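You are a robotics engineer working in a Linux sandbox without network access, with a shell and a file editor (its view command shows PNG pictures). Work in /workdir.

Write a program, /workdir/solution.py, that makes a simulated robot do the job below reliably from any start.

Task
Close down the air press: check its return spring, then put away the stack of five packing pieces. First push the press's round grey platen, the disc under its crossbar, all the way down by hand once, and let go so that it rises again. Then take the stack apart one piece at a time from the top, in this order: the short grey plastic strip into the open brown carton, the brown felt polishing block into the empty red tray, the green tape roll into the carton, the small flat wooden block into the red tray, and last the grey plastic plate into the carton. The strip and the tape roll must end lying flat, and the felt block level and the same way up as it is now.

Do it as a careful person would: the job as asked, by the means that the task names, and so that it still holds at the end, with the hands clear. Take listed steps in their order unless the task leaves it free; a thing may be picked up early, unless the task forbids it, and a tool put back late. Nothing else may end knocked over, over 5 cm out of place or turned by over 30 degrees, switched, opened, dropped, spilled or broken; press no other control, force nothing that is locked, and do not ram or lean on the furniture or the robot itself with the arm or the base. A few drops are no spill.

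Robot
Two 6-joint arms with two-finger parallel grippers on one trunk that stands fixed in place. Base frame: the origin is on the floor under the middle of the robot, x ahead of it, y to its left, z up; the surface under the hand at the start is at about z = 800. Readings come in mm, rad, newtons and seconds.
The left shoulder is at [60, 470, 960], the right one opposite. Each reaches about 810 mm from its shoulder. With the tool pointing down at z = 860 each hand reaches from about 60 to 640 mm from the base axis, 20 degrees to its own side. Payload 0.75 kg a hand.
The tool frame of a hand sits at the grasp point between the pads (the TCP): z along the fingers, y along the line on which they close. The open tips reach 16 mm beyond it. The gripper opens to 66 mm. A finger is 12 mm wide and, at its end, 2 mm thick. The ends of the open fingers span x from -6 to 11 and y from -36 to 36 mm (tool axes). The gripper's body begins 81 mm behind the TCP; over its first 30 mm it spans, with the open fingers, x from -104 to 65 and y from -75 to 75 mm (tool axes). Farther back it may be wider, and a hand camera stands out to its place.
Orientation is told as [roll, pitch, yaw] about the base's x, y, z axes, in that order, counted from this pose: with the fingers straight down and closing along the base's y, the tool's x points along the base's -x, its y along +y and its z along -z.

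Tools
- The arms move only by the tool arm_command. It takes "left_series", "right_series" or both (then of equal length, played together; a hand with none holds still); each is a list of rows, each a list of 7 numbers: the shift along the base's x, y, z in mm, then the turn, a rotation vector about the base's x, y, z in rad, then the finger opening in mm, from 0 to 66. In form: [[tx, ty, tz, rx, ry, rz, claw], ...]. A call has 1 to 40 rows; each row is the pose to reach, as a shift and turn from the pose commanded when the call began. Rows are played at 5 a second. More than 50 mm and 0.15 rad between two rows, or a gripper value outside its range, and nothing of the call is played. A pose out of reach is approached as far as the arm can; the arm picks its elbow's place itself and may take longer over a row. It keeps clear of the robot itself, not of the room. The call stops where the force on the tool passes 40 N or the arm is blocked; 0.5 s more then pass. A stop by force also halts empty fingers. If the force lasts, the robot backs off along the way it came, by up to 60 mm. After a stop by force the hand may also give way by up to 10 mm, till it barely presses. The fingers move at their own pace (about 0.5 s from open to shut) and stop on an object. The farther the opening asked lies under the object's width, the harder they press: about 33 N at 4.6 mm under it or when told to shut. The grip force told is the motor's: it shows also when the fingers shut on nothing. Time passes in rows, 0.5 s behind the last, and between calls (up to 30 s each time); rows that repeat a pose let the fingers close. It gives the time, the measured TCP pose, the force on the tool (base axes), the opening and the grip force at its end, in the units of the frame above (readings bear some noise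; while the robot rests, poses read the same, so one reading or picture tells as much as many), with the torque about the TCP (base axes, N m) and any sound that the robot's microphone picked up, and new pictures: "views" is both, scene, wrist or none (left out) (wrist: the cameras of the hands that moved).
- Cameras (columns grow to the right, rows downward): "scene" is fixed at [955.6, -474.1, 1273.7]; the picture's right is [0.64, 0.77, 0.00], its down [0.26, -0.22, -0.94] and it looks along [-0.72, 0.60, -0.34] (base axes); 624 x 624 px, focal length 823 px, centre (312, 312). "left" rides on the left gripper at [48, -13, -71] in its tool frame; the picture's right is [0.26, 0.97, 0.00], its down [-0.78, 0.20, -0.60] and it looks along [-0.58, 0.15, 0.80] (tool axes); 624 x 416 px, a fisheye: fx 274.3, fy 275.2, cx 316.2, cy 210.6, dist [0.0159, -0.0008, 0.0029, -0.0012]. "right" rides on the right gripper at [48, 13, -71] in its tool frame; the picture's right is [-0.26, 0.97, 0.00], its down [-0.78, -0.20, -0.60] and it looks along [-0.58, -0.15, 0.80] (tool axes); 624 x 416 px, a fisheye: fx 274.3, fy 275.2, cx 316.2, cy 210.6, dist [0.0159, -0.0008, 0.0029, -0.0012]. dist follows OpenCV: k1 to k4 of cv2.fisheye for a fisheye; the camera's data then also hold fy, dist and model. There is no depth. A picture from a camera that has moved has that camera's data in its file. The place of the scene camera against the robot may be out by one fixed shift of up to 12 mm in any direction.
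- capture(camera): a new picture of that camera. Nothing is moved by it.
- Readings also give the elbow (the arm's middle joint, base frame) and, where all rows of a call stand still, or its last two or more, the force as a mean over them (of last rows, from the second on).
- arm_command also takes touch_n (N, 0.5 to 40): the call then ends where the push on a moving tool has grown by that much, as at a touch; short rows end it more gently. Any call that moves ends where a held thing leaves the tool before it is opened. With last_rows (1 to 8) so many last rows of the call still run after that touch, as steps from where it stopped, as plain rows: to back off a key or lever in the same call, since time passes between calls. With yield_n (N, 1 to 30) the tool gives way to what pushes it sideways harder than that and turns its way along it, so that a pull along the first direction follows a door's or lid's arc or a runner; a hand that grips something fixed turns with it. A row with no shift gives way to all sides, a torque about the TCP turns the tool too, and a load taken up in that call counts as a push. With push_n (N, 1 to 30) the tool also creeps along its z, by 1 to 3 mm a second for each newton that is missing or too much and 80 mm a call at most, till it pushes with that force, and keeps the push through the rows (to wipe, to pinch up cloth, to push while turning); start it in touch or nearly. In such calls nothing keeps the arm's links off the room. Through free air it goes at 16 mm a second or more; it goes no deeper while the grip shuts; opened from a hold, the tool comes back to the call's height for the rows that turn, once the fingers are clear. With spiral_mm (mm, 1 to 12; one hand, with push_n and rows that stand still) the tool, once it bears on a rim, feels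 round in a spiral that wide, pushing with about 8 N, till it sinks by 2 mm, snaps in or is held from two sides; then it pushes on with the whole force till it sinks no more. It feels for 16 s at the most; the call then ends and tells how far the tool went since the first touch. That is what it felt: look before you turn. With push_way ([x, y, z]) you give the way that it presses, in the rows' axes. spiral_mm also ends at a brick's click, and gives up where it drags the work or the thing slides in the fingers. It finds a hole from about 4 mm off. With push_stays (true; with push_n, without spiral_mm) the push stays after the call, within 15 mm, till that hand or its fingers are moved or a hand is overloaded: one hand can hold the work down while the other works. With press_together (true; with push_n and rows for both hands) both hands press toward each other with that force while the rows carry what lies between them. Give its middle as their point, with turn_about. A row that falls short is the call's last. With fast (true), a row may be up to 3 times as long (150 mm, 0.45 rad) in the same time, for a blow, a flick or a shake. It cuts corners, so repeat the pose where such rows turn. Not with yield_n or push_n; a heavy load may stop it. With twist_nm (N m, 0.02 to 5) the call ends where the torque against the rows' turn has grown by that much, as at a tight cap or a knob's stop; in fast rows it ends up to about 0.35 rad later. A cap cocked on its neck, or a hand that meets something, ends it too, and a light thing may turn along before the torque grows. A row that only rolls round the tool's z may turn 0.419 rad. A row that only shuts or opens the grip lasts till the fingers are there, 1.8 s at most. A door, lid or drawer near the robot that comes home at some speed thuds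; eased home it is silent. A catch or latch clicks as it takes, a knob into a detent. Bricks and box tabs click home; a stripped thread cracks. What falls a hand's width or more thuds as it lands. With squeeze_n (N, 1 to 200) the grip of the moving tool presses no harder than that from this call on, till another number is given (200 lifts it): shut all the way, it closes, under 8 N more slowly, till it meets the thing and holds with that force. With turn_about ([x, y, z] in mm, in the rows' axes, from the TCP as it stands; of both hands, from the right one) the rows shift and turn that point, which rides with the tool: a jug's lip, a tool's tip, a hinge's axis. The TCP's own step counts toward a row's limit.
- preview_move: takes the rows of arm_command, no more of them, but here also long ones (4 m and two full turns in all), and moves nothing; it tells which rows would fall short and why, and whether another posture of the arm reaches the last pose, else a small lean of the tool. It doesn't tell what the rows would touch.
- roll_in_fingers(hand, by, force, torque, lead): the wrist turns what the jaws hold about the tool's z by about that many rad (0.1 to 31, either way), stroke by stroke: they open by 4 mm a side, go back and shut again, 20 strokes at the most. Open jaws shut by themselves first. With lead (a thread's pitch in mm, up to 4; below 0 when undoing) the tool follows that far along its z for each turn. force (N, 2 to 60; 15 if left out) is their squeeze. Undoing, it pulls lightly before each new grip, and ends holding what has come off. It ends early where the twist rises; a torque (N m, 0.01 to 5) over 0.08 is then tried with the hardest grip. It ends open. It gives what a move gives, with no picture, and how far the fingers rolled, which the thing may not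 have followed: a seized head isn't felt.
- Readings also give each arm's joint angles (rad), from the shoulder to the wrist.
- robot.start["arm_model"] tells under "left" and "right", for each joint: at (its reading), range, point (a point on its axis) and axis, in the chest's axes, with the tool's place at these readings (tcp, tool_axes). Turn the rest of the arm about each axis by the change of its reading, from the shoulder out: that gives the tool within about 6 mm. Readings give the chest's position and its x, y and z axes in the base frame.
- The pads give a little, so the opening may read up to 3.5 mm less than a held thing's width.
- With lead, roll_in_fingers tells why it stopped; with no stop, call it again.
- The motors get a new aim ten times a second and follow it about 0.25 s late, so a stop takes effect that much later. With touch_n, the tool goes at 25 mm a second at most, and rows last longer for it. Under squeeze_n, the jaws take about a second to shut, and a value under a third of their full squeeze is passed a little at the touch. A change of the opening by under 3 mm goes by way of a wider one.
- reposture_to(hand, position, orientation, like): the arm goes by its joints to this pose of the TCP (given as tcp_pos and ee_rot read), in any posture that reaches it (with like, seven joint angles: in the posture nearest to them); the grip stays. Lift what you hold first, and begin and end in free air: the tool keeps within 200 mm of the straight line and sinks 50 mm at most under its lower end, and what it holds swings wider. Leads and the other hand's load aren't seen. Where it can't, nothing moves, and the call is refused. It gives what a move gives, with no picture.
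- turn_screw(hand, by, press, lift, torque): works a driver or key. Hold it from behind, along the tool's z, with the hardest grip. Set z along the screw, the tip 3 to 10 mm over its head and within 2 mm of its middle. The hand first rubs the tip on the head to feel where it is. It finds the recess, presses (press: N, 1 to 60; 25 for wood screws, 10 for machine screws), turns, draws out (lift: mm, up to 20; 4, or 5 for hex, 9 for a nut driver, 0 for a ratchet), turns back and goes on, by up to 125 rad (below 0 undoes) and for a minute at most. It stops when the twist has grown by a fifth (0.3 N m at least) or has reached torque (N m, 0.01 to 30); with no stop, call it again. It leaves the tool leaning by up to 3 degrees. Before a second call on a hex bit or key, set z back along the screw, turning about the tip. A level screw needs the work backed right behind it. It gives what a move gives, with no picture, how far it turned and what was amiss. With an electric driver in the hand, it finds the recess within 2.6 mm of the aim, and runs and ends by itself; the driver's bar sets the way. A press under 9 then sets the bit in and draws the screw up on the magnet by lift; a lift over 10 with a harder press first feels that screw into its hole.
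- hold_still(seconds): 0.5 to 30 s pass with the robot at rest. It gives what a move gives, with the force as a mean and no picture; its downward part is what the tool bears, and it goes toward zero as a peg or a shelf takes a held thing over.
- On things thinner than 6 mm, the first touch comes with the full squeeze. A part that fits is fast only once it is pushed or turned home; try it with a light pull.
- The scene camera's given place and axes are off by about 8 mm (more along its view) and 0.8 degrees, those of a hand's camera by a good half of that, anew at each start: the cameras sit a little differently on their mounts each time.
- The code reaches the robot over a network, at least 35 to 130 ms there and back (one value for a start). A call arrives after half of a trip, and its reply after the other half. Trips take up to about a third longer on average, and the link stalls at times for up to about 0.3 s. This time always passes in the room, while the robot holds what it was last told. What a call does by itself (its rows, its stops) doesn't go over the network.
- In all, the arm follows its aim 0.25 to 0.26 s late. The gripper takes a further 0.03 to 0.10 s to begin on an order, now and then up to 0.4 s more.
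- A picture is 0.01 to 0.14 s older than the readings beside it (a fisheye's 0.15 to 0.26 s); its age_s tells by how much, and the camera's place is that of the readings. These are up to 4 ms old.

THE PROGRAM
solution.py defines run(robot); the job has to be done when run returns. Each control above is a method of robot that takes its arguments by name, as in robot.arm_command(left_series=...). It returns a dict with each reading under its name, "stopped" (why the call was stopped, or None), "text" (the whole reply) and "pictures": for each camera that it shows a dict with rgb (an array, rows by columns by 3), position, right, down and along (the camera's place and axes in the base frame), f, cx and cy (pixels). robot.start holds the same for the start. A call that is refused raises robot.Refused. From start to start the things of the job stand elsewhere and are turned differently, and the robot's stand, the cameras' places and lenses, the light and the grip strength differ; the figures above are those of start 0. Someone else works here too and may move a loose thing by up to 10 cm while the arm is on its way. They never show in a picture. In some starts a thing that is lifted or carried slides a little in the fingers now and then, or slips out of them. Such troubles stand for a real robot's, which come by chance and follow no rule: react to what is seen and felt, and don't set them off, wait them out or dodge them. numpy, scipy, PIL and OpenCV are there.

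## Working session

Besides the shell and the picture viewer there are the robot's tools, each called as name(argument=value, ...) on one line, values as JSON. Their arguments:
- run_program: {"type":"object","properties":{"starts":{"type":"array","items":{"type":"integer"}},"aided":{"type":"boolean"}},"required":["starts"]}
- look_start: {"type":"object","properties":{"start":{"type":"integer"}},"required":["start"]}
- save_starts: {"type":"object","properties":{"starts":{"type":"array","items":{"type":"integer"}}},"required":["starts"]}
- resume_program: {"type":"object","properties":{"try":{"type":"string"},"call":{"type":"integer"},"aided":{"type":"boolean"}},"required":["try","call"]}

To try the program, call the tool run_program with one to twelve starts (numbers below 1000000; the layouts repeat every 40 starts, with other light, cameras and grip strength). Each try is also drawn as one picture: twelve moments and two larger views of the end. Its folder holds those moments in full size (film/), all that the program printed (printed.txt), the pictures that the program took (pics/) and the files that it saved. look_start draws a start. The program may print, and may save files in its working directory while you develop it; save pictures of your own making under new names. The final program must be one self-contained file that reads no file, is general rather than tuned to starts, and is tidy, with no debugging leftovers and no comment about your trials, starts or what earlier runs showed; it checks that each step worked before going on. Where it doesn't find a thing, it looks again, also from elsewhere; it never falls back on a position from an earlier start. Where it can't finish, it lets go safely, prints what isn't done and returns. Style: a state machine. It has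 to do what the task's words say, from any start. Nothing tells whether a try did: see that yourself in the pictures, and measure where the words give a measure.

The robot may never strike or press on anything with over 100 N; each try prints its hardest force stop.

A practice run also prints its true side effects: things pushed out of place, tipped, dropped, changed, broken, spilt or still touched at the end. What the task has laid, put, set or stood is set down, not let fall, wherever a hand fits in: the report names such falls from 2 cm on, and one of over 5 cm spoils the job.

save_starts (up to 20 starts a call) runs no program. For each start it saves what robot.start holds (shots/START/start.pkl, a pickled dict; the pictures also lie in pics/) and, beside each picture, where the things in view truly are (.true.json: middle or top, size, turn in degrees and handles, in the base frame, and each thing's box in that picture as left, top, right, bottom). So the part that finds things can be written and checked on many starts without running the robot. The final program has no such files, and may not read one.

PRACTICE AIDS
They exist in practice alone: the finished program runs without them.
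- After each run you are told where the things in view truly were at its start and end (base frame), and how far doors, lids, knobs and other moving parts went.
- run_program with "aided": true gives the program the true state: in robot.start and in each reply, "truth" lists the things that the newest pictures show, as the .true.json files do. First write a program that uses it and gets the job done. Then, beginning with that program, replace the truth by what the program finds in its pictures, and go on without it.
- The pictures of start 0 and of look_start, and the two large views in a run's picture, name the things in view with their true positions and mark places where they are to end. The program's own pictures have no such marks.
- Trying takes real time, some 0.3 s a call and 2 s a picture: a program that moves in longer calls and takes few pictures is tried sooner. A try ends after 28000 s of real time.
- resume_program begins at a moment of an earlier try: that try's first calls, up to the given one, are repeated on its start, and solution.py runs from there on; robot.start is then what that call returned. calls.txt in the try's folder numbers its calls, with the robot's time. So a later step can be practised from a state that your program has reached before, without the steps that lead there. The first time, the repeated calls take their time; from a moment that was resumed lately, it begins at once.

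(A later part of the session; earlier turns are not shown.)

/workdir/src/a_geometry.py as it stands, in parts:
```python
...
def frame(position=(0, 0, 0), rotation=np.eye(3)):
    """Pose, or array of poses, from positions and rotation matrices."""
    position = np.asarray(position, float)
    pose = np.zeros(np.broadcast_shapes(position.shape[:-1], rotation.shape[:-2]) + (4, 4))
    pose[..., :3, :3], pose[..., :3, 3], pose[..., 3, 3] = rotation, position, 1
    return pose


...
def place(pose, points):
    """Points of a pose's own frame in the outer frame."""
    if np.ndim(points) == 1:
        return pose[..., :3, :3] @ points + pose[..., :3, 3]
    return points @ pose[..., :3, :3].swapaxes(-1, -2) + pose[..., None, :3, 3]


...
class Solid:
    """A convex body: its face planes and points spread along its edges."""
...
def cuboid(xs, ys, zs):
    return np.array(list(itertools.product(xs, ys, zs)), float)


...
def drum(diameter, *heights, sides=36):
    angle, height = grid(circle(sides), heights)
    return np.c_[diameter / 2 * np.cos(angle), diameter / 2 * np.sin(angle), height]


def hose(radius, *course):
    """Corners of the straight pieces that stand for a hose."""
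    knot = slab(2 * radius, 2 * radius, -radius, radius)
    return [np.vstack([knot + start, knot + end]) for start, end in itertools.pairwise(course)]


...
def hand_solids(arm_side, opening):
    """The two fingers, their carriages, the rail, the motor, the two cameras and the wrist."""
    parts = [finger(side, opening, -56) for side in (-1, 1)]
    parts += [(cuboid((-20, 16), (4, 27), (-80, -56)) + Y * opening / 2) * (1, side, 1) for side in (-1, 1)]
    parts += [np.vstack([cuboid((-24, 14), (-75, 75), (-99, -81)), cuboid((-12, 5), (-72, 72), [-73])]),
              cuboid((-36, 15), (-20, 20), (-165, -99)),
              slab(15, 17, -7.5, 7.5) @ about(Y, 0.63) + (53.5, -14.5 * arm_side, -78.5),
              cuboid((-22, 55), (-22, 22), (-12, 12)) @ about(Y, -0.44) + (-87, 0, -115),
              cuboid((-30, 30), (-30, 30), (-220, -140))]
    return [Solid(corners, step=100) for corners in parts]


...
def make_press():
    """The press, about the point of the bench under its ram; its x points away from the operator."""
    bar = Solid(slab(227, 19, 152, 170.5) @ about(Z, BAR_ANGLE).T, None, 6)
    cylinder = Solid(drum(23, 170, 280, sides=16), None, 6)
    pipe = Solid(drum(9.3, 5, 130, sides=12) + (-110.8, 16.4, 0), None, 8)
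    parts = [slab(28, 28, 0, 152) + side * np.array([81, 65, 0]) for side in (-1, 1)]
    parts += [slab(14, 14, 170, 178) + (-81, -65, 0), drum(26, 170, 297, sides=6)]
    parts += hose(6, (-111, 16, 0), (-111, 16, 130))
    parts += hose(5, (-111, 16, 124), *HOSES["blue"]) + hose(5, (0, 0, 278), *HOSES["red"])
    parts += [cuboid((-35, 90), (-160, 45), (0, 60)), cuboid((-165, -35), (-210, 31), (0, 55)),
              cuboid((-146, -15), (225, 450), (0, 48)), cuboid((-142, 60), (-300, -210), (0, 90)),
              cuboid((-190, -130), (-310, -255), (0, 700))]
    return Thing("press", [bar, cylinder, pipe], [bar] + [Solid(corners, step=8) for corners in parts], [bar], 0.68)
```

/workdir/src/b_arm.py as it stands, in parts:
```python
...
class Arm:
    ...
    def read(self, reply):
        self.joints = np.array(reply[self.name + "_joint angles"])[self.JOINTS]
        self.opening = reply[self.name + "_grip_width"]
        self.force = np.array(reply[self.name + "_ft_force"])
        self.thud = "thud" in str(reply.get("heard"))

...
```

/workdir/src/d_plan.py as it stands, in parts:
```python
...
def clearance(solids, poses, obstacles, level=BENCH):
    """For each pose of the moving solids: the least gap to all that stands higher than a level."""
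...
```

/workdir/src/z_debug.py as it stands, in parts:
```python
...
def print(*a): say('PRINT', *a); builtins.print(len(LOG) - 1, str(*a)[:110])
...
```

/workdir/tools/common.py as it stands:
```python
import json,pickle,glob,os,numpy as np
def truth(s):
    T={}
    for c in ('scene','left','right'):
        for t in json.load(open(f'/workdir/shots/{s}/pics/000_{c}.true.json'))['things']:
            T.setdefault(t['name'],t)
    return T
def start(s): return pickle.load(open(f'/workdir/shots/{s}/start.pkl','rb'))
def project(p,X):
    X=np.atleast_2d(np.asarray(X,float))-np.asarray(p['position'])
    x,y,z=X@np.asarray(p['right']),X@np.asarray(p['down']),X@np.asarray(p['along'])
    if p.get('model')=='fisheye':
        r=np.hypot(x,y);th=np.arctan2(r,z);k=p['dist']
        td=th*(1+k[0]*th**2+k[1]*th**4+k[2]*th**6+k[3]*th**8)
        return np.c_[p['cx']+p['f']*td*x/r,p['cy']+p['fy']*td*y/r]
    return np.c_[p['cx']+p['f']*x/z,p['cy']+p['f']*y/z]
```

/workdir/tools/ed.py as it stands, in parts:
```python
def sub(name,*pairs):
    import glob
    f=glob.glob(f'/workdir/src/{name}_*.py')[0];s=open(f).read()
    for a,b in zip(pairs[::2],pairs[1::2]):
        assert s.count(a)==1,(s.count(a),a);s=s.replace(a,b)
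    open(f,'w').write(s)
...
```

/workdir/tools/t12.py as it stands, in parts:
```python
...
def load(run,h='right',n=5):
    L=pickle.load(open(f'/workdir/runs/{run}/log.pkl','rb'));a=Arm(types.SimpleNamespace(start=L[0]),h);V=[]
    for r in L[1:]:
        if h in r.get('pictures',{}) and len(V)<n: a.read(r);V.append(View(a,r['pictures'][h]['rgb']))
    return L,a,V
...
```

```bash
cd /workdir && cat tools/t25.py; cat tools/t9.py; cat tools/ed.py; cat tmp/exp14.py; cat tools/mkres3.py; cat tools/s.sh
```

```text
exec(open('/workdir/tools/rep.py').read().split("if __name__")[0])
from types import SimpleNamespace as SN
D=[]
def add(run,calls,tag,log=None,snap=None):
    R=Run(run);job,w,v=R.at(max(i for i in R.pics if i<=28),'post');a=v.arm;L=pickle.load(open(f'runs/{log}/log.pkl','rb')) if log else R.L
    if snap:
        S=pickle.load(open(f'runs/{log}/snap.pkl','rb'));n=S[max(k for k in S if k[1]=='post')];a.errors=n['errors'][0];job.press.pose=n['poses'][-1]
    for i in calls: a.read(L[i]);D.append((f'{tag} {(log or run)[:3]}{run[9:]}:{i}',inv(job.press.pose)@a.tool()))
add('035_start2',[5,10,15,19,24,27,34,42,48,58,63,68,75,80,86],'probe','038_start2',1)
add('035_start2',[36,39,42,45],'stall');add('035_start19',[12,15,18],'stall','036_start19');add('035_start12',[32,36,44,45],'stall');add('035_start3',[32],'stall');add('035_start8',[32],'stall?');add('035_start13',[32],'stall?')
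add('035_start9',[33],'free');add('035_start10',[32],'free');add('035_start11',[33],'free?')
add('035_start2',[33,35,38,41],'wound');add('035_start12',[31,35,39,41,43],'wound');add('035_start19',[9,11,14],'wfree','036_start19');add('035_start3',[31],'wfree')
pickle.dump(D,open('tmp/contacts.pkl','wb'))
exec(open('/workdir/tools/dev.py').read())
for hnd,xy in [('left',(651,-43)),('right',(651,-43)),('left',(651,-93)),('right',(651,-93)),('right',(651,-143)),('right',(701,-143)),('right',(701,-93)),('right',(751,-193))]:
    a=Arm(types.SimpleNamespace(start=start(0)),hnd);press=make_press();press.pose=frame(xy+(800,));t0=time.time()
    if len(sys.argv)>1: press.body=[b for i,b in enumerate(press.body) if str(i) not in sys.argv[1:]]
    p=Push(a,press);P=p.poses([0,38,70],[38,0,0]);z=P[:,:3,2]
    w=sorted((round(clearance([h],P,[types.SimpleNamespace(pose=press.pose,body=[b])],862).min(),1),i,j) for i,h in enumerate(a.solids(66)) for j,b in enumerate(press.body))[:4]
    print(hnd,xy,'%.1f'%p.merit,p.numbers[:3],np.degrees(p.numbers[3:]).round(),'tilt',np.degrees(np.arccos(-z[::2,2])).round(),'head',np.degrees(np.arctan2(z[::2,1],z[::2,0])).round(),[tuple(map(float,x)) for x in w],'%.0fs'%(time.time()-t0),flush=True)
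def sub(name,*pairs):
    import glob
    f=glob.glob(f'/workdir/src/{name}_*.py')[0];s=open(f).read()
    for a,b in zip(pairs[::2],pairs[1::2]):
        assert s.count(a)==1,(s.count(a),a);s=s.replace(a,b)
    open(f,'w').write(s)
def cut(name,a,b,new):
    import glob
    f=glob.glob(f'/workdir/src/{name}_*.py')[0];s=open(f).read();assert s.count(a)==1,(s.count(a),a);i=s.index(a);j=s.index(b,i) if b else len(s)
    open(f,'w').write(s[:i]+new+s[j:])
def run(robot):
    job=mkjob(robot);a=job.arms[0];p=Push(a,job.press);say(p.merit,p.numbers*[1,1,1,57,57,57,100])
    def do(f,*x,**k):
        try: f(*x,**k);return True
        except Blocked: return False
    def short(ok):
        u=unit(a.reach(a.joints));t=unit(np.cross(Z,u));o=p.spot()@about(Z,BAR_ANGLE)
        return ('' if ok else 'TRIP%s/%d '%((LOG[-1]['stopped'] or '')[15:17].strip(),len(LOG[-1]['args']['right_series'])))+'d%.1f@%.0f F%.0f,%.0f'%(p.depth(),o[1],u@a.force,np.cross(u,t)@a.force)+'T'*a.thud
    def begin():
        for i in range(4):
            if do(a.move,p.poses([-9],40)[0],8,within=2.5): break
        say('R 0',short(do(p.stroke)))
    begin()
    for rep in range(6):
      for name,d0,E,l0 in (('A',39,77,23),('B',50,76,23),('C',50,73,25)):
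        out=[]
        if p.depth()>77 or norm(p.spot()[:2])>36: say('R SLIP');p.withdraw();begin()
        for i in range(4):
            ok=do(p.glide,d0,E-d0);out.append(short(ok) if ok else 'X')
            if ok: break
        d=np.linspace(d0,E,int((E-d0)/6)+2)[1:];ok=do(p.bear,d,E-d,l0+.09*d);out.append(short(ok))
        for k in (1,2):
            if ok: ok=do(p.bear,[E+2.5*k],[-2.5*k],[l0+7.]);out.append(short(ok))
        say('R',name,' | '.join(out))
    p.withdraw()
# mkres3.py RUN CALL exp.py : state from the last snapshot at or before CALL
import sys,pickle,subprocess,numpy as np
run,call,f=sys.argv[1:4]
S=pickle.load(open(f'/workdir/runs/{run}/snap.pkl','rb'));n=S[max(k for k in S if k[0]<=int(call) and k[1]=='post')]
L=lambda x:[L(y) for y in x] if isinstance(x,list) else x.tolist() if hasattr(x,'tolist') else x
open('/workdir/tmp/_e.py','w').write(f'''ST={ {k:L(v) for k,v in n.items()}!r}
def mkjob(robot):
    now=robot.start;robot.start=S0;job=Job(robot);robot.start=now;w=job.world;w.cov=np.array(ST['cov'])
    for a,e,c,l in zip(w.arms,ST['errors'],ST['cast'],ST['last']):
        a.errors=np.array(e);a.lens.cast=np.float32(c);a.last_look=np.array(l);a.read(now);a.calibrated=True;a.aim=a.joints-a.lag(a.joints,0);a.claw=min(a.opening,66)
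    for t,p,h in zip(w.things,ST['poses'],ST['holders']): t.pose=None if p is None else np.array(p);t.holder=next((a for a in w.arms if a.name==h),None)
    job.steps=job.steps[5-ST['steps']:];return job
'''+open(f).read())
subprocess.run(['python','/workdir/tools/mkres.py',run,'/workdir/tmp/_e.py'])
#!/bin/sh
# short digest of runs
for d in /workdir/runs/$1*; do echo "== ${d##*/}"; python - $d <<'P'
import sys,re
o=[]
for l in open(sys.argv[1]+'/notes.txt'):
    n,_,t=l.strip().partition(' ');t=t.strip()
    if re.match(r'd-?\d',t):
        d=float(t.split()[0][1:]);o.append('%.0f'%d if d<60 else t.replace(' at ','@').replace(' ',''))
    elif t.startswith('STOP'): o.append('X'+n if 'F at' in t else 'STOP%s(%s)'%(n,t[5:50]))
    elif t.startswith('SOUND'): o.append(t.split()[-1]+n)
    elif t.startswith('push'): o.append(' '.join(t.split()[1:3]))
    elif t.startswith('PLATEN'): o.append('DOWN' if 'True' in t else 'UP')
    elif t.startswith('MOVED'): o.append('MOVED%s:%s'%(n,t[6:10]))
    elif t.startswith('PLAN'): o.append('|'+t[5:7]+('L' if ' left ' in t else 'R')+re.search(r' m(-?\d+)',t).group(1))
    elif 'Setback' in t: o.append('SETBACK'+n)
    elif t.startswith('wall'): o.append(t)
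print(' '.join(o))
P
done
```

View /workdir/start0/pics/000_scene.png

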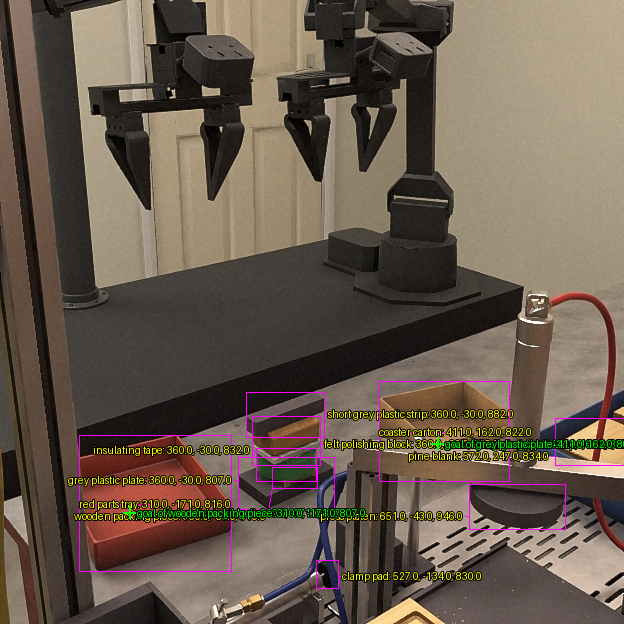

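```bash
cd /workdir && ls runs | tail -30; cat tools/dev.py; cat tools/rep.py; tools/s.sh 035; ls runs/035_start19 runs/035_start19/film
```

```text
025_start3
026_start0
027_start1
027_start2
027_start3
027_start4
028_start4
029_start2
030_start2
031_start3
032_start3
033_start3
034_start3
035_start10
035_start11
035_start12
035_start13
035_start19
035_start2
035_start3
035_start5
035_start6
035_start7
035_start8
035_start9
036_start19
037_start2
038_start2
039_start0
040_start9
import sys,glob,pickle,time,types; sys.path.insert(0,'/workdir/tools')
from common import truth,start
exec(compile(''.join(open(f).read() for f in sorted(glob.glob('/workdir/src/[a-y]_*.py'))),'sol','exec'))
np.set_printoptions(precision=1,suppress=True,linewidth=200)
NAMES={'strip':'short grey plastic strip','felt block':'felt polishing block','tape roll':'insulating tape','wooden block':'wooden packing piece','plate':'grey plastic plate','carton':'coaster carton','tray':'red parts tray','press':'press platen'}
def truepose(t):
    if 'yaw' not in t: return frame(t['centre'][:2]+[800])
    return frame(t['centre'][:2]+[np.mean(t['foot_top_z'])],about(Z,np.radians(t['yaw'])))
def overlay(world,view,rgb,things=None,k=2,gamma=.8):
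    im=cv2.resize((255*(rgb/255.)**gamma).astype('u1'),None,fx=k,fy=k,interpolation=cv2.INTER_CUBIC)
    for t in things or list(view.cover):
        if t.pose is None: continue
        for so in t.looks:
            for u in (view.outline(t,so,(world.to_camera(view,t.holder)@t.pose)[None])[2]+.5)*k-.5: cv2.circle(im,(int(u[0]*16),int(u[1]*16)),14,(0,255,255),-1,cv2.LINE_AA,4)
    return im
def sheet(tiles,cols,path='/workdir/tmp/a.png'):
    tiles=list(tiles)+[tiles[0]*0]*(-len(tiles)%cols)
    cv2.imwrite(path,np.vstack([np.hstack(tiles[i:i+cols]) for i in range(0,len(tiles),cols)])[...,::-1])
exec(open('/workdir/tools/dev.py').read())
class Run:
    def __init__(s,run):
        d=glob.glob(f'/workdir/runs/{run}')[0];s.L=pickle.load(open(d+'/log.pkl','rb'));s.S=pickle.load(open(d+'/snap.pkl','rb'))
        s.pics=[i for i,r in enumerate(s.L) if i and r.get('pictures')]
    def fresh(s): return Job(types.SimpleNamespace(start=s.L[0]))
    def view(s,job,i):
        h,=s.L[i]['pictures'];a=next(a for a in job.arms if a.name==h);a.read(s.L[i]);return View(a,s.L[i]['pictures'][h]['rgb'])
    def at(s,i,key='pre'):
        job=s.fresh();w=job.world;n=s.S[i,key];w.cov=n['cov'].copy()
        for a,e,c,l in zip(w.arms,n['errors'],n['cast'],n['last']): a.errors=e.copy();a.lens.cast=c;a.last_look=l;a.read(s.L[i]);a.calibrated=True
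        for t,p,h in zip(w.things,n['poses'],n['holders']): t.pose=p;t.holder=next((a for a in w.arms if a.name==h),None)
        job.steps=job.steps[5-n['steps']:];v=s.view(job,i);job.arm=v.arm
        w.find_cover(v,[t for t in w.known() if t.holder in (None,v.arm)]);return job,w,v
def brief(P): return 'None' if P is None else '%s y%.0f t%.0f' % (P[:3, 3], np.degrees(np.arctan2(P[1, 0], P[0, 0])), np.degrees(np.arccos(min(P[2, 2], 1))))
if __name__=='__main__':
    R=Run(sys.argv[1]);T=[]
    for i in sys.argv[2:]:
        key='pre' if i.endswith('p') else 'post';i=int(i.rstrip('p'))
        job,w,v=R.at(i,key if (i,key) in R.S else 'pre');T.append(overlay(w,v,v.rgb,k=1 if len(sys.argv)>3 else 2))
    sheet(T,min(2,len(T)))
== 035_start10
right 8.6 0 36 37 thud32 d70.5@0,24F6,28 DOWN 46 12 -46 UP |stR4 |feR8 |taR4 MOVED101:cart |woR9 MOVED124:red  |plR5 wall robot 494 all 653 cpu 57
== 035_start11
right 4.6 0 32 33 thud33 d66.1@4,25F-8,27 DOWN 43 -48 UP |stR4 |feR8 |taL4 |woR8 |plL5 wall robot 470 all 633 cpu 57
== 035_start12
right -1.2 -1 38 34 d66.1@-7,26F3,30 X33 thud33 X34 36 d65.4@-6,26F-8,31 X37 X38 36 X40 35 X42 35 d65.4@-8,25F-2,33 d69.5@-9,29F-13,33 X46 DOWN 29 -45 UP |stL1 SETBACK66 |stL2 SETBACK79 |stL2 SETBACK99 |stL1 SETBACK116 |stL2 SETBACK128 |stL2 |feR8 |taL4 |woR9 |plL5 MOVED229:cart wall robot 722 all 888 cpu 69
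== 035_start13
right 5.8 -1 39 40 thud32 d69.2@2,25F6,32 DOWN X34 41 -40 UP |stR3 |feR8 |taL4 MOVED104:cart |woR8 |plL5 wall robot 483 all 650 cpu 59
== 035_start19
right 2.3 -2 41 41 X32 thud32 44 X34 44 X36 45 X38 X39 47 d72.6@6,51F-8,28 SETBACK41 X42 X43 X44 SETBACK44 X47 X48 right 2.4 -1 40 X56 31 X58 25 X60 22 59 42 d64.1@6,28F-9,34 X65 44 X67 44 d65.3@7,32F-11,31 X70 thud70 45 X72 43 d72.5@8,52F4,36 SETBACK74 X75 right 2.4 -1 X83 -2 44 X86 35 X88 43 X90 45 X92 46 X94 43 X96 X97 45 X99 46 X101 46 d72.6@8,56F-22,33 SETBACK103 X104 X105 X106 SETBACK106 X109 right 2.3 0 41 X117 32 X119 44 d66.0@6,30F1,33 X122 thud122 46 d64.2@6,30F11,26 X125 46 X127 46 d72.7@7,50F-6,36 SETBACK129 X130 wall robot 367 all 530 cpu 60
== 035_start2
right 4.5 -1 35 35 X32 46 X34 thud34 48 d67.5@4,34F-1,33 X37 47 d67.5@5,33F18,30 X40 46 d67.3@5,34F-10,28 X43 48 d66.9@5,34F24,30 X46 DOWN 30 -40 UP |stR4 |feR8 MOVED80:red  |taL2 SETBACK109 |taR2 MOVED137:cart |woR8 MOVED156:red  |plR5 wall robot 579 all 746 cpu 61
== 035_start3
right -0.3 -0 35 34 d68.2@-7,25F2,23 X33 37 X35 UP 30 -42 UP |stL1 SETBACK54 |stL2 SETBACK70 |stL2 SETBACK84 |stL-1 SETBACK97 |stL-0 SETBACK110 |stL2 SETBACK127 wall robot 405 all 564 cpu 53
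== 035_start5
left 6.8 -4 39 38 X32 28 X34 40 thud36 d67.3@5,25F4,28 UP X38 46 18 -49 UP |stL4 |feR8 |taL5 |woR8 |plL5 wall robot 522 all 688 cpu 57
== 035_start6
left 8.6 -2 37 34 thud32 d71.7@6,23F-4,27 UP 53 24 -48 UP |stL4 |feR8 |taL4 |woR8 |plL6 wall robot 509 all 674 cpu 57
== 035_start7
left 7.5 -3 40 39 thud32 d69.8@6,25F-1,29 UP X34 49 X36 -33 UP |stL4 MOVED58:cart |feR8 |taL5 |woR9 MOVED121:red  |plL5 wall robot 526 all 696 cpu 60
== 035_start8
right 5.5 -0 38 37 thud32 d69.6@3,27F2,30 DOWN 46 10 -46 UP |stL3 SETBACK50 |stL3 SETBACK68 |stL3 MOVED94:cart |feR8 |taL3 |woR9 |plL5 MOVED184:cart wall robot 590 all 756 cpu 62
== 035_start9
right 8.2 1 37 37 thud33 d71.6@4,19F4,28 DOWN 45 -44 UP |stR4 |feR8 |taR5 |woR9 |plR6 wall robot 446 all 593 cpu 57
runs/035_start19:
calls.txt
film
film.png
log.pkl
notes.txt
pics
printed.txt
snap.pkl
solution.py

runs/035_start19/film:
00_0s.png
01_18s.png
02_47s.png
03_68s.png
04_110s.png
05_130s.png
06_145s.png
07_179s.png
08_215s.png
09_255s.png
10_304s.png
11_340s.png
```

```bash
cd /workdir && cat > tools/t26.py <<'E'
exec(open('/workdir/tools/dev.py').read())
D=pickle.load(open('tmp/contacts.pkl','rb'));press=make_press();press.pose=frame()
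H=hand_solids(-1,66)
for n,P in D:
    w=sorted((round(float(clearance([h],P[None],[types.SimpleNamespace(pose=press.pose,body=[b])],20)[0]),1),i,j) for i,h in enumerate(H) for j,b in enumerate(press.body))[:3]
    print('%-22s'%n,place(inv(P),np.array([-111,16,130.])),'dir',inv(P)[:3,2].round(2)*100,w)
E
python tools/t26.py
```

```text
probe 0382:5           [ 25.2 -23.9 -73.8] dir [-77. -17. -62.] [(6.1, 2, 5), (6.1, 4, 5), (10.5, 0, 5)]
probe 0382:10          [ 25.7 -24.9 -82.2] dir [-77. -18. -62.] [(2.9, 4, 5), (5.0, 2, 5), (9.2, 2, 6)]
probe 0382:15          [ 29.4 -23.6 -83.9] dir [-77. -17. -62.] [(6.6, 4, 5), (7.8, 2, 5), (10.8, 5, 5)]
probe 0382:19          [ 37.  -22.5 -89.6] dir [-78. -18. -60.] [(12.5, 2, 5), (13.2, 5, 5), (13.6, 6, 5)]
probe 0382:24          [  21.2  -27.2 -106.6] dir [-76. -16. -63.] [(1.7, 5, 5), (2.5, 4, 5), (4.5, 5, 6)]
probe 0382:27          [ 25.9 -12.8 -75.8] dir [-77. -18. -61.] [(5.5, 4, 5), (9.9, 2, 5), (10.1, 6, 5)]
probe 0382:34          [ 26.3 -13.3 -81.8] dir [-77. -17. -62.] [(3.5, 4, 5), (6.3, 6, 5), (10.3, 4, 6)]
probe 0382:42          [ 28.1 -11.1 -83.7] dir [-76. -17. -62.] [(3.8, 6, 5), (5.3, 4, 5), (7.6, 6, 6)]
probe 0382:48          [ 34.9 -11.5 -88.1] dir [-77. -16. -61.] [(4.5, 6, 5), (9.2, 6, 6), (11.7, 4, 0)]
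probe 0382:58          [  23.7  -15.2 -106.4] dir [-77. -17. -62.] [(-0.1, 5, 5), (2.7, 4, 5), (3.8, 6, 5)]
probe 0382:63          [ 25.3 -37.5 -76.1] dir [-76. -19. -62.] [(0.8, 2, 5), (4.9, 4, 5), (5.7, 0, 5)]
probe 0382:68          [ 26.6 -37.2 -81.7] dir [-76. -18. -62.] [(1.0, 2, 5), (3.8, 4, 5), (8.0, 2, 6)]
probe 0382:75          [ 28.  -35.5 -83.7] dir [-77. -16. -62.] [(2.5, 2, 5), (5.2, 4, 5), (8.1, 2, 6)]
probe 0382:80          [ 33.3 -38.8 -93.4] dir [-78. -20. -60.] [(9.8, 2, 5), (10.5, 4, 5), (10.8, 2, 6)]
probe 0382:86          [  10.8  -40.7 -114.4] dir [-74. -17. -65.] [(1.3, 4, 5), (4.4, 4, 6), (6.8, 6, 14)]
stall 0352:36          [ 31.  -22.9 -83.3] dir [-74. -16. -66.] [(8.1, 4, 5), (8.5, 2, 5), (11.5, 5, 5)]
stall 0352:39          [ 30.8 -22.6 -84.5] dir [-74. -17. -65.] [(7.9, 4, 5), (8.7, 2, 5), (11.2, 5, 5)]
stall 0352:42          [ 30.8 -22.2 -83.9] dir [-74. -16. -65.] [(7.8, 4, 5), (9.1, 2, 5), (11.2, 5, 5)]
stall 0352:45          [ 30.8 -22.8 -83.5] dir [-74. -16. -65.] [(7.9, 4, 5), (8.5, 2, 5), (11.2, 5, 5)]
stall 03619:12         [ 29.7 -22.2 -84.5] dir [-75. -18. -64.] [(6.8, 4, 5), (9.1, 2, 5), (9.9, 5, 5)]
stall 03619:15         [ 30.8 -22.2 -84.7] dir [-74. -18. -65.] [(7.9, 4, 5), (9.0, 2, 5), (11.1, 5, 5)]
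stall 03619:18         [ 29.8 -24.  -84.9] dir [-74. -19. -64.] [(6.9, 4, 5), (7.2, 2, 5), (9.9, 5, 5)]
stall 03512:32         [ 24.1 -14.6 -79.1] dir [-80.   9. -60.] [(2.2, 0, 0), (3.0, 4, 5), (4.0, 4, 0)]
stall 03512:36         [ 24.8 -15.1 -78.9] dir [-80.  11. -60.] [(1.9, 0, 0), (3.6, 4, 0), (3.6, 4, 5)]
stall 03512:44         [ 24.1 -13.6 -78.2] dir [-80.   8. -60.] [(1.7, 0, 0), (3.6, 4, 0), (3.7, 4, 5)]
stall 03512:45         [ 24.9 -13.9 -77.5] dir [-76.  16. -63.] [(1.0, 4, 0), (3.7, 0, 0), (3.8, 4, 1)]
stall 0353:32          [ 23.3 -14.  -81.1] dir [-79.   5. -61.] [(1.1, 4, 5), (2.1, 0, 0), (3.8, 4, 0)]
stall? 0358:32         [ 30.4 -18.2 -86.3] dir [-73. -17. -66.] [(7.5, 4, 5), (9.2, 0, 0), (10.5, 6, 5)]
stall? 03513:32        [ 31.1 -18.4 -86.6] dir [-73. -18. -66.] [(8.1, 4, 5), (8.9, 0, 0), (10.4, 6, 5)]
free 0359:33           [ 34.3 -20.5 -92.2] dir [-70. -25. -67.] [(8.8, 0, 0), (10.1, 6, 5), (10.3, 5, 5)]
free 03510:32          [ 34.5 -23.8 -86.6] dir [-68. -27. -68.] [(11.3, 5, 5), (11.5, 4, 5), (11.8, 2, 5)]
free? 03511:33         [ 32.9 -15.1 -86.1] dir [-74. -16. -66.] [(7.1, 0, 0), (7.5, 6, 5), (8.9, 4, 0)]
wound 0352:33          [ 26.3 -34.7 -81. ] dir [-82. -39. -41.] [(1.8, 2, 5), (3.7, 4, 5), (8.6, 2, 6)]
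wound 0352:35          [ 25.5 -38.3 -80.9] dir [-82. -39. -41.] [(1.0, 2, 5), (2.9, 4, 5), (7.8, 2, 6)]
wound 0352:38          [ 25.5 -38.6 -80.6] dir [-83. -39. -41.] [(0.9, 2, 5), (2.8, 4, 5), (7.8, 2, 6)]
wound 0352:41          [ 26.2 -37.6 -79.5] dir [-82. -39. -41.] [(1.8, 2, 5), (3.7, 4, 5), (8.6, 2, 6)]
wound 03512:31         [ 23.4 -27.7 -72.6] dir [-94.  -7. -33.] [(2.7, 2, 5), (5.5, 4, 5), (7.1, 2, 6)]
wound 03512:35         [ 23.6 -26.9 -73.8] dir [-94.  -4. -34.] [(3.7, 2, 5), (5.0, 4, 5), (7.1, 2, 6)]
wound 03512:39         [ 23.5 -26.4 -74.1] dir [-94.  -4. -34.] [(4.1, 2, 5), (4.8, 4, 5), (7.0, 2, 6)]
wound 03512:41         [ 24.  -25.  -74.6] dir [-94.  -7. -34.] [(4.9, 4, 5), (5.4, 2, 5), (7.6, 2, 6)]
wound 03512:43         [ 23.7 -22.7 -75.7] dir [-94.  -6. -34.] [(4.6, 4, 5), (7.8, 2, 5), (7.8, 2, 6)]
wfree 03619:9          [ 29.2 -34.8 -81.4] dir [-83. -40. -39.] [(4.8, 2, 5), (6.7, 4, 5), (11.6, 2, 6)]
wfree 03619:11         [ 28.7 -35.1 -82.2] dir [-81. -34. -48.] [(3.9, 2, 5), (6.1, 4, 5), (10.7, 2, 6)]
wfree 03619:14         [ 28.  -35.6 -82.2] dir [-80. -34. -50.] [(3.0, 2, 5), (5.3, 4, 5), (9.9, 2, 6)]
wfree 0353:31          [ 25.4 -26.5 -71.7] dir [-91. -21. -36.] [(4.3, 2, 5), (7.1, 4, 5), (8.3, 0, 5)]
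```

View /workdir/runs/035_start19/film/04_110s.png

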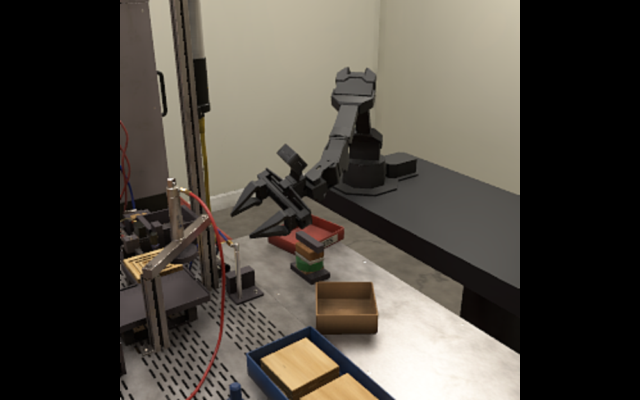

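```bash
cd /workdir && cat > tools/t27.py <<'E'
exec(open('/workdir/tools/dev.py').read())
from scipy.optimize import least_squares
D=pickle.load(open('tmp/contacts.pkl','rb'));P=np.array([p for n,p in D]);kind=np.array([n.split()[0] for n,p in D])
pipe=types.SimpleNamespace(pose=frame(),body=[Solid(np.vstack([drum(11,0,132,sides=8),drum(7,135.5,sides=8)])+(-111,16,0),step=3)])
def parts(v):
    x1,z0,z1,rx,cx=v
    return [Solid(c,step=100) for c in [cuboid((0,x1),(-45,45),(z0,z1)),cuboid((-24,rx),(-75,75),(-99,-73)),(cuboid((-20, cx), (4, 27), (-80, -56)) + Y * 33) * (1, -1, 1)]]
def gaps(v): return np.array([clearance([h],P,[pipe],20) for h in parts(v)]).T
skip=np.array([n.endswith((':24',':58',':86')) for n,p in D])
def res(v):
    g=gaps(v).min(1);return np.where(np.isin(kind,['probe','stall','wound'])&~skip,g,np.minimum(g,0))
r=least_squares(res,[29,-98,-90,17.5,16],diff_step=1e-2);print(r.x)
for (n,p),g in zip(D,gaps(r.x)): print('%-18s'%n,g)
E
python tools/t27.py
```

```text
[ 34.8 -88.2 -87.8  18.5  16. ]
probe 0382:5       [8.1 0.5 8.1]
probe 0382:10      [-0.1  1.   7.1]
probe 0382:15      [-0.1  4.7  9.6]
probe 0382:19      [ 0.2 12.3 14.9]
probe 0382:24      [ 0.8  1.9 13.4]
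probe 0382:27      [ 6.1  1.2 18.7]
probe 0382:34      [ 0.1  1.6 18.2]
probe 0382:42      [-0.1  3.4 20.4]
probe 0382:48      [ 0.4 10.2 20. ]
probe 0382:58      [ 1.4  3.5 18.4]
probe 0382:63      [5.8 0.6 3.1]
probe 0382:68      [0.2 1.9 4.4]
probe 0382:75      [-0.1  3.3  5.8]
probe 0382:80      [-0.1  8.5 12.2]
probe 0382:86      [-0.   1.6 13. ]
stall 0352:36      [-0.1  6.3 11.1]
stall 0352:39      [-0.1  6.1 11.1]
stall 0352:42      [-0.1  6.1 11. ]
stall 0352:45      [-0.1  6.1 11. ]
stall 03619:12     [-0.1  5.  10.2]
stall 03619:15     [-0.1  6.1 11.1]
stall 03619:18     [-0.1  5.1  9.9]
stall 03512:32     [ 2.9 -0.7 16.2]
stall 03512:36     [ 3.1  0.1 15.6]
stall 03512:44     [ 3.7 -0.6 17.3]
stall 03512:45     [ 4.3  0.2 16.4]
stall 0353:32      [ 0.8 -1.4 17. ]
stall? 0358:32     [-0.1  5.7 13.5]
stall? 03513:32    [-0.1  6.4 13.7]
free 0359:33       [ 0.2  9.6 13.7]
free 03510:32      [-0.   9.9 12.4]
free? 03511:33     [-0.1  8.1 16.6]
wound 0352:33      [1.2 1.5 3.7]
wound 0352:35      [1.2 0.8 3.3]
wound 0352:38      [1.6 0.7 3.2]
wound 0352:41      [2.7 1.5 3.6]
wound 03512:31     [ 9.7 -0.3  4.5]
wound 03512:35     [ 8.4 -0.7  5.3]
wound 03512:39     [ 8.2 -0.7  5.7]
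wound 03512:41     [ 7.7 -0.6  7. ]
wound 03512:43     [ 6.6 -1.1  8.8]
wfree 03619:9      [0.8 4.5 6.4]
wfree 03619:11     [-0.2  4.   6.5]
wfree 03619:14     [-0.2  3.2  5.7]
wfree 0353:31      [10.5  0.7  6.3]
```

```bash
cd /workdir && sed -i 's/x1,z0,z1,rx,cx=v/x1,z0,z1,rx,cx=v;z0=-100/' tools/t27.py && python tools/t27.py | awk '{printf "%s ; ", $0} NR%2==1{print ""}'
```

```text
[ 27.8 -98.  -89.8  18.8  16. ] ; 
probe 0382:5       [10.2  0.1  8.1] ; probe 0382:10      [1.7 0.6 7.1] ; 
probe 0382:15      [0.  4.4 9.6] ; probe 0382:19      [ 3.  12.  14.9] ; 
probe 0382:24      [-2.9  1.9 13.4] ; probe 0382:27      [ 8.1  0.9 18.7] ; 
probe 0382:34      [ 2.1  1.3 18.2] ; probe 0382:42      [ 0.2  3.1 20.4] ; 
probe 0382:48      [ 0.9  9.9 20. ] ; probe 0382:58      [-1.2  3.3 18.4] ; 
probe 0382:63      [7.8 0.3 3.1] ; probe 0382:68      [2.2 1.6 4.4] ; 
probe 0382:75      [0.2 3.  5.8] ; probe 0382:80      [-0.7  8.2 12.2] ; 
probe 0382:86      [-3.2  1.3 13. ] ; stall 0352:36      [ 0.8  6.  11.1] ; 
stall 0352:39      [ 0.3  5.8 11.1] ; stall 0352:42      [ 0.3  5.7 11. ] ; 
stall 0352:45      [ 0.7  5.8 11. ] ; stall 03619:12     [-0.3  4.7 10.2] ; 
stall 03619:15     [ 0.3  5.8 11.1] ; stall 03619:18     [-0.7  4.8  9.9] ; 
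stall 03512:32     [ 4.9 -1.  16.2] ; stall 03512:36     [ 5.1 -0.2 15.6] ; 
stall 03512:44     [ 5.8 -0.9 17.3] ; stall 03512:45     [ 6.4 -0.1 16.4] ; 
stall 0353:32      [ 2.9 -1.7 17. ] ; stall? 0358:32     [-0.7  5.4 13.5] ; 
stall? 03513:32    [-0.9  6.1 13.7] ; free 0359:33       [ 0.4  9.3 13.7] ; 
free 03510:32      [ 1.1  9.6 12.4] ; free? 03511:33     [ 0.8  7.8 16.6] ; 
wound 0352:33      [3.2 1.2 3.7] ; wound 0352:35      [3.3 0.5 3.3] ; 
wound 0352:38      [3.6 0.4 3.2] ; wound 0352:41      [4.7 1.2 3.6] ; 
wound 03512:31     [11.7 -0.4  4.5] ; wound 03512:35     [10.5 -1.   5.3] ; 
wound 03512:39     [10.2 -1.1  5.7] ; wound 03512:41     [ 9.7 -0.7  7. ] ; 
wound 03512:43     [ 8.6 -1.4  8.8] ; wfree 03619:9      [2.8 4.2 6.4] ; 
wfree 03619:11     [1.8 3.7 6.5] ; wfree 03619:14     [1.9 2.9 5.7] ; 
wfree 0353:31      [12.6  0.6  6.3] ; 
```

```bash
cd /workdir && cat > tmp/e.py <<'E'
from ed import *
sub('a','''    parts += [np.vstack([cuboid((-24, 14), (-75, 75), (-99, -81)), cuboid((-12, 5), (-72, 72), [-73])]),
              cuboid((-36, 15), (-20, 20), (-165, -99)),
''','''    parts += [np.vstack([cuboid((-24, 16), (-75, 75), (-99, -81)), cuboid((-12, 5), (-72, 72), [-73]),
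                         cuboid([19], (-45, 45), (-99, -73))]),
              cuboid((-36, 12), (-20, 20), (-165, -99)),
''','''              cuboid((-30, 30), (-30, 30), (-220, -140))]''','''              cuboid((-30, 30), (-30, 30), (-220, -140)),
              cuboid((0, 28), (-50, 50), (-99, -90))]''',
'''the two cameras and the wrist."""''','''the two cameras, the wrist and the crank."""''',
'''    parts += hose(6, (-111, 16, 0), (-111, 16, 130))
''','''    parts += [np.vstack([drum(11, 0, 132, sides=8), drum(7, 135.5, sides=8)]) + (-111, 16, 0)]
''')
E
PYTHONPATH=tools python tmp/e.py; python tools/t26.py | cut -c1-22,64-140 | awk '{printf "%s ; ", $0} NR%2==0{print ""}'; echo; python tools/t9.py
```

```text
probe 0382:5           [(-0.0, 4, 5), (4.1, 4, 6), (7.7, 9, 6)] ; probe 0382:10          [(0.5, 4, 5), (1.9, 9, 5), (4.7, 4, 6)] ; 
probe 0382:15          [(0.2, 9, 5), (4.2, 4, 5), (4.2, 9, 6)] ; probe 0382:19          [(2.8, 9, 5), (7.1, 9, 6), (11.8, 4, 5)] ; 
probe 0382:24         3.] [(-2.4, 9, 5), (-1.5, 9, 6), (2.1, 4, 5)] ; probe 0382:27          [(0.7, 4, 5), (5.0, 4, 6), (8.0, 9, 6)] ; 
probe 0382:34          [(1.1, 4, 5), (2.3, 9, 5), (5.3, 4, 6)] ; probe 0382:42          [(0.4, 9, 5), (2.9, 4, 5), (3.5, 9, 6)] ; 
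probe 0382:48          [(0.7, 9, 5), (5.2, 9, 6), (6.5, 6, 5)] ; probe 0382:58         2.] [(-1.7, 9, 6), (0.1, 9, 5), (2.8, 4, 5)] ; 
probe 0382:63          [(0.1, 4, 5), (3.1, 2, 5), (4.3, 4, 6)] ; probe 0382:68          [(1.4, 4, 5), (2.4, 9, 5), (4.4, 2, 5)] ; 
probe 0382:75          [(0.3, 9, 5), (2.8, 4, 5), (3.5, 9, 6)] ; probe 0382:80          [(-1.0, 9, 5), (3.5, 9, 6), (8.0, 4, 5)] ; 
probe 0382:86         5.] [(-0.9, 9, 5), (2.0, 4, 5), (4.4, 4, 6)] ; stall 0352:36          [(1.0, 9, 5), (5.8, 4, 5), (6.8, 9, 6)] ; 
stall 0352:39          [(0.1, 9, 5), (5.6, 4, 5), (6.5, 9, 6)] ; stall 0352:42          [(0.4, 9, 5), (5.6, 4, 5), (6.5, 9, 6)] ; 
stall 0352:45          [(0.8, 9, 5), (5.6, 4, 5), (6.5, 9, 6)] ; stall 03619:12         [(-0.3, 9, 5), (4.5, 4, 5), (5.3, 9, 6)] ; 
stall 03619:15         [(0.1, 9, 5), (5.6, 4, 5), (6.5, 9, 6)] ; stall 03619:18         [(-0.5, 9, 5), (4.6, 4, 5), (5.4, 9, 6)] ; 
stall 03512:32         [(-1.1, 4, 5), (1.3, 9, 6), (1.4, 9, 7)] ; stall 03512:36         [(-0.4, 4, 5), (1.2, 9, 6), (1.2, 9, 7)] ; 
stall 03512:44         [(-1.1, 4, 5), (1.7, 0, 0), (1.9, 9, 6)] ; stall 03512:45         [(-0.3, 4, 5), (1.0, 4, 0), (1.9, 9, 6)] ; 
stall 0353:32          [(-1.9, 4, 5), (0.9, 9, 6), (0.9, 9, 7)] ; stall? 0358:32         [(-0.6, 9, 5), (4.9, 9, 6), (5.2, 4, 5)] ; 
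stall? 03513:32        [(-0.9, 9, 5), (4.5, 9, 6), (5.9, 4, 5)] ; free 0359:33           [(0.1, 9, 5), (3.3, 9, 6), (8.8, 0, 0)] ; 
free 03510:32          [(0.9, 9, 5), (5.3, 9, 6), (9.4, 4, 5)] ; free? 03511:33         [(0.6, 9, 5), (5.3, 9, 6), (7.1, 0, 0)] ; 
wound 0352:33          [(1.0, 4, 5), (3.4, 9, 5), (3.7, 2, 5)] ; wound 0352:35          [(0.3, 4, 5), (3.3, 2, 5), (3.4, 9, 5)] ; 
wound 0352:38          [(0.2, 4, 5), (3.2, 2, 5), (3.8, 9, 5)] ; wound 0352:41          [(1.0, 4, 5), (3.6, 2, 5), (4.9, 9, 5)] ; 
wound 03512:31         [(-0.6, 4, 5), (4.5, 2, 5), (4.9, 4, 6)] ; wound 03512:35         [(-1.1, 4, 5), (4.2, 4, 6), (5.3, 2, 5)] ; 
wound 03512:39         [(-1.2, 4, 5), (4.0, 4, 6), (5.7, 2, 5)] ; wound 03512:41         [(-0.8, 4, 5), (4.1, 4, 6), (7.0, 2, 5)] ; 
wound 03512:43         [(-1.6, 4, 5), (3.8, 4, 6), (7.8, 2, 6)] ; wfree 03619:9          [(3.0, 9, 5), (4.0, 4, 5), (4.4, 9, 6)] ; 
wfree 03619:11         [(2.0, 9, 5), (3.5, 4, 5), (3.8, 9, 6)] ; wfree 03619:14         [(2.0, 9, 5), (2.7, 4, 5), (4.0, 9, 6)] ; 
wfree 0353:31          [(0.6, 4, 5), (6.1, 4, 6), (6.3, 2, 5)] ; 
left (651, -43) 7.6 [ 1.   1.3 23.6] [  32. -147.  -23.   43.] tilt [93. 75.] head [-22. -24.] [(7.3, 0.0, 0.0), (7.4, 1.0, 5.0), (9.7, 1.0, 6.0), (10.1, 1.0, 0.0)] 4s
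right (651, -43) -2.2 [-1.  -0.2 24.1] [-34.  27.  19.  20.] tilt [67. 48.] head [ 6. 18.] [(-0.7, 4.0, 5.0), (-0.4, 4.0, 0.0), (0.7, 9.0, 5.0), (1.2, 0.0, 0.0)] 5s
left (651, -93) 2.6 [-1.   5.6 24.2] [ 31.  21. -24.  25.] tilt [96. 78.] head [-27. -29.] [(6.0, 0.0, 5.0), (7.3, 0.0, 6.0), (7.4, 4.0, 6.0), (9.4, 1.0, 12.0)] 4s
right (651, -93) 3.7 [-1.  -9.2 21.6] [-35.  22.  16.  30.] tilt [62. 42.] head [-4.  7.] [(5.5, 0.0, 0.0), (5.9, 6.0, 5.0), (5.9, 6.0, 6.0), (5.9, 9.0, 5.0)] 5s
right (651, -143) 7.0 [ 1.   3.5 22.4] [ -34. -161.   11.   37.] tilt [59. 38.] head [-9.  1.] [(8.1, 1.0, 0.0), (10.4, 4.0, 0.0), (10.5, 1.0, 4.0), (10.5, 5.0, 5.0)] 5s
right (701, -143) 2.9 [-1.  -9.2 21.6] [-32.  17.  10.  27.] tilt [62. 42.] head [-6.  6.] [(5.3, 9.0, 5.0), (5.4, 4.0, 5.0), (5.5, 6.0, 5.0), (5.6, 0.0, 0.0)] 5s
right (701, -93) -3.4 [-1.   1.3 24.4] [-32.  29.  14.  20.] tilt [68. 51.] head [ 5. 18.] [(-1.6, 9.0, 5.0), (-1.3, 4.0, 5.0), (-0.6, 4.0, 0.0), (0.1, 0.0, 0.0)] 5s
right (751, -193) 0.3 [-1.  -9.8 20.2] [-32.  29.  19.  20.] tilt [67. 48.] head [-7.  6.] [(2.4, 9.0, 5.0), (2.6, 4.0, 5.0), (3.4, 0.0, 0.0), (5.4, 9.0, 6.0)] 4s
```

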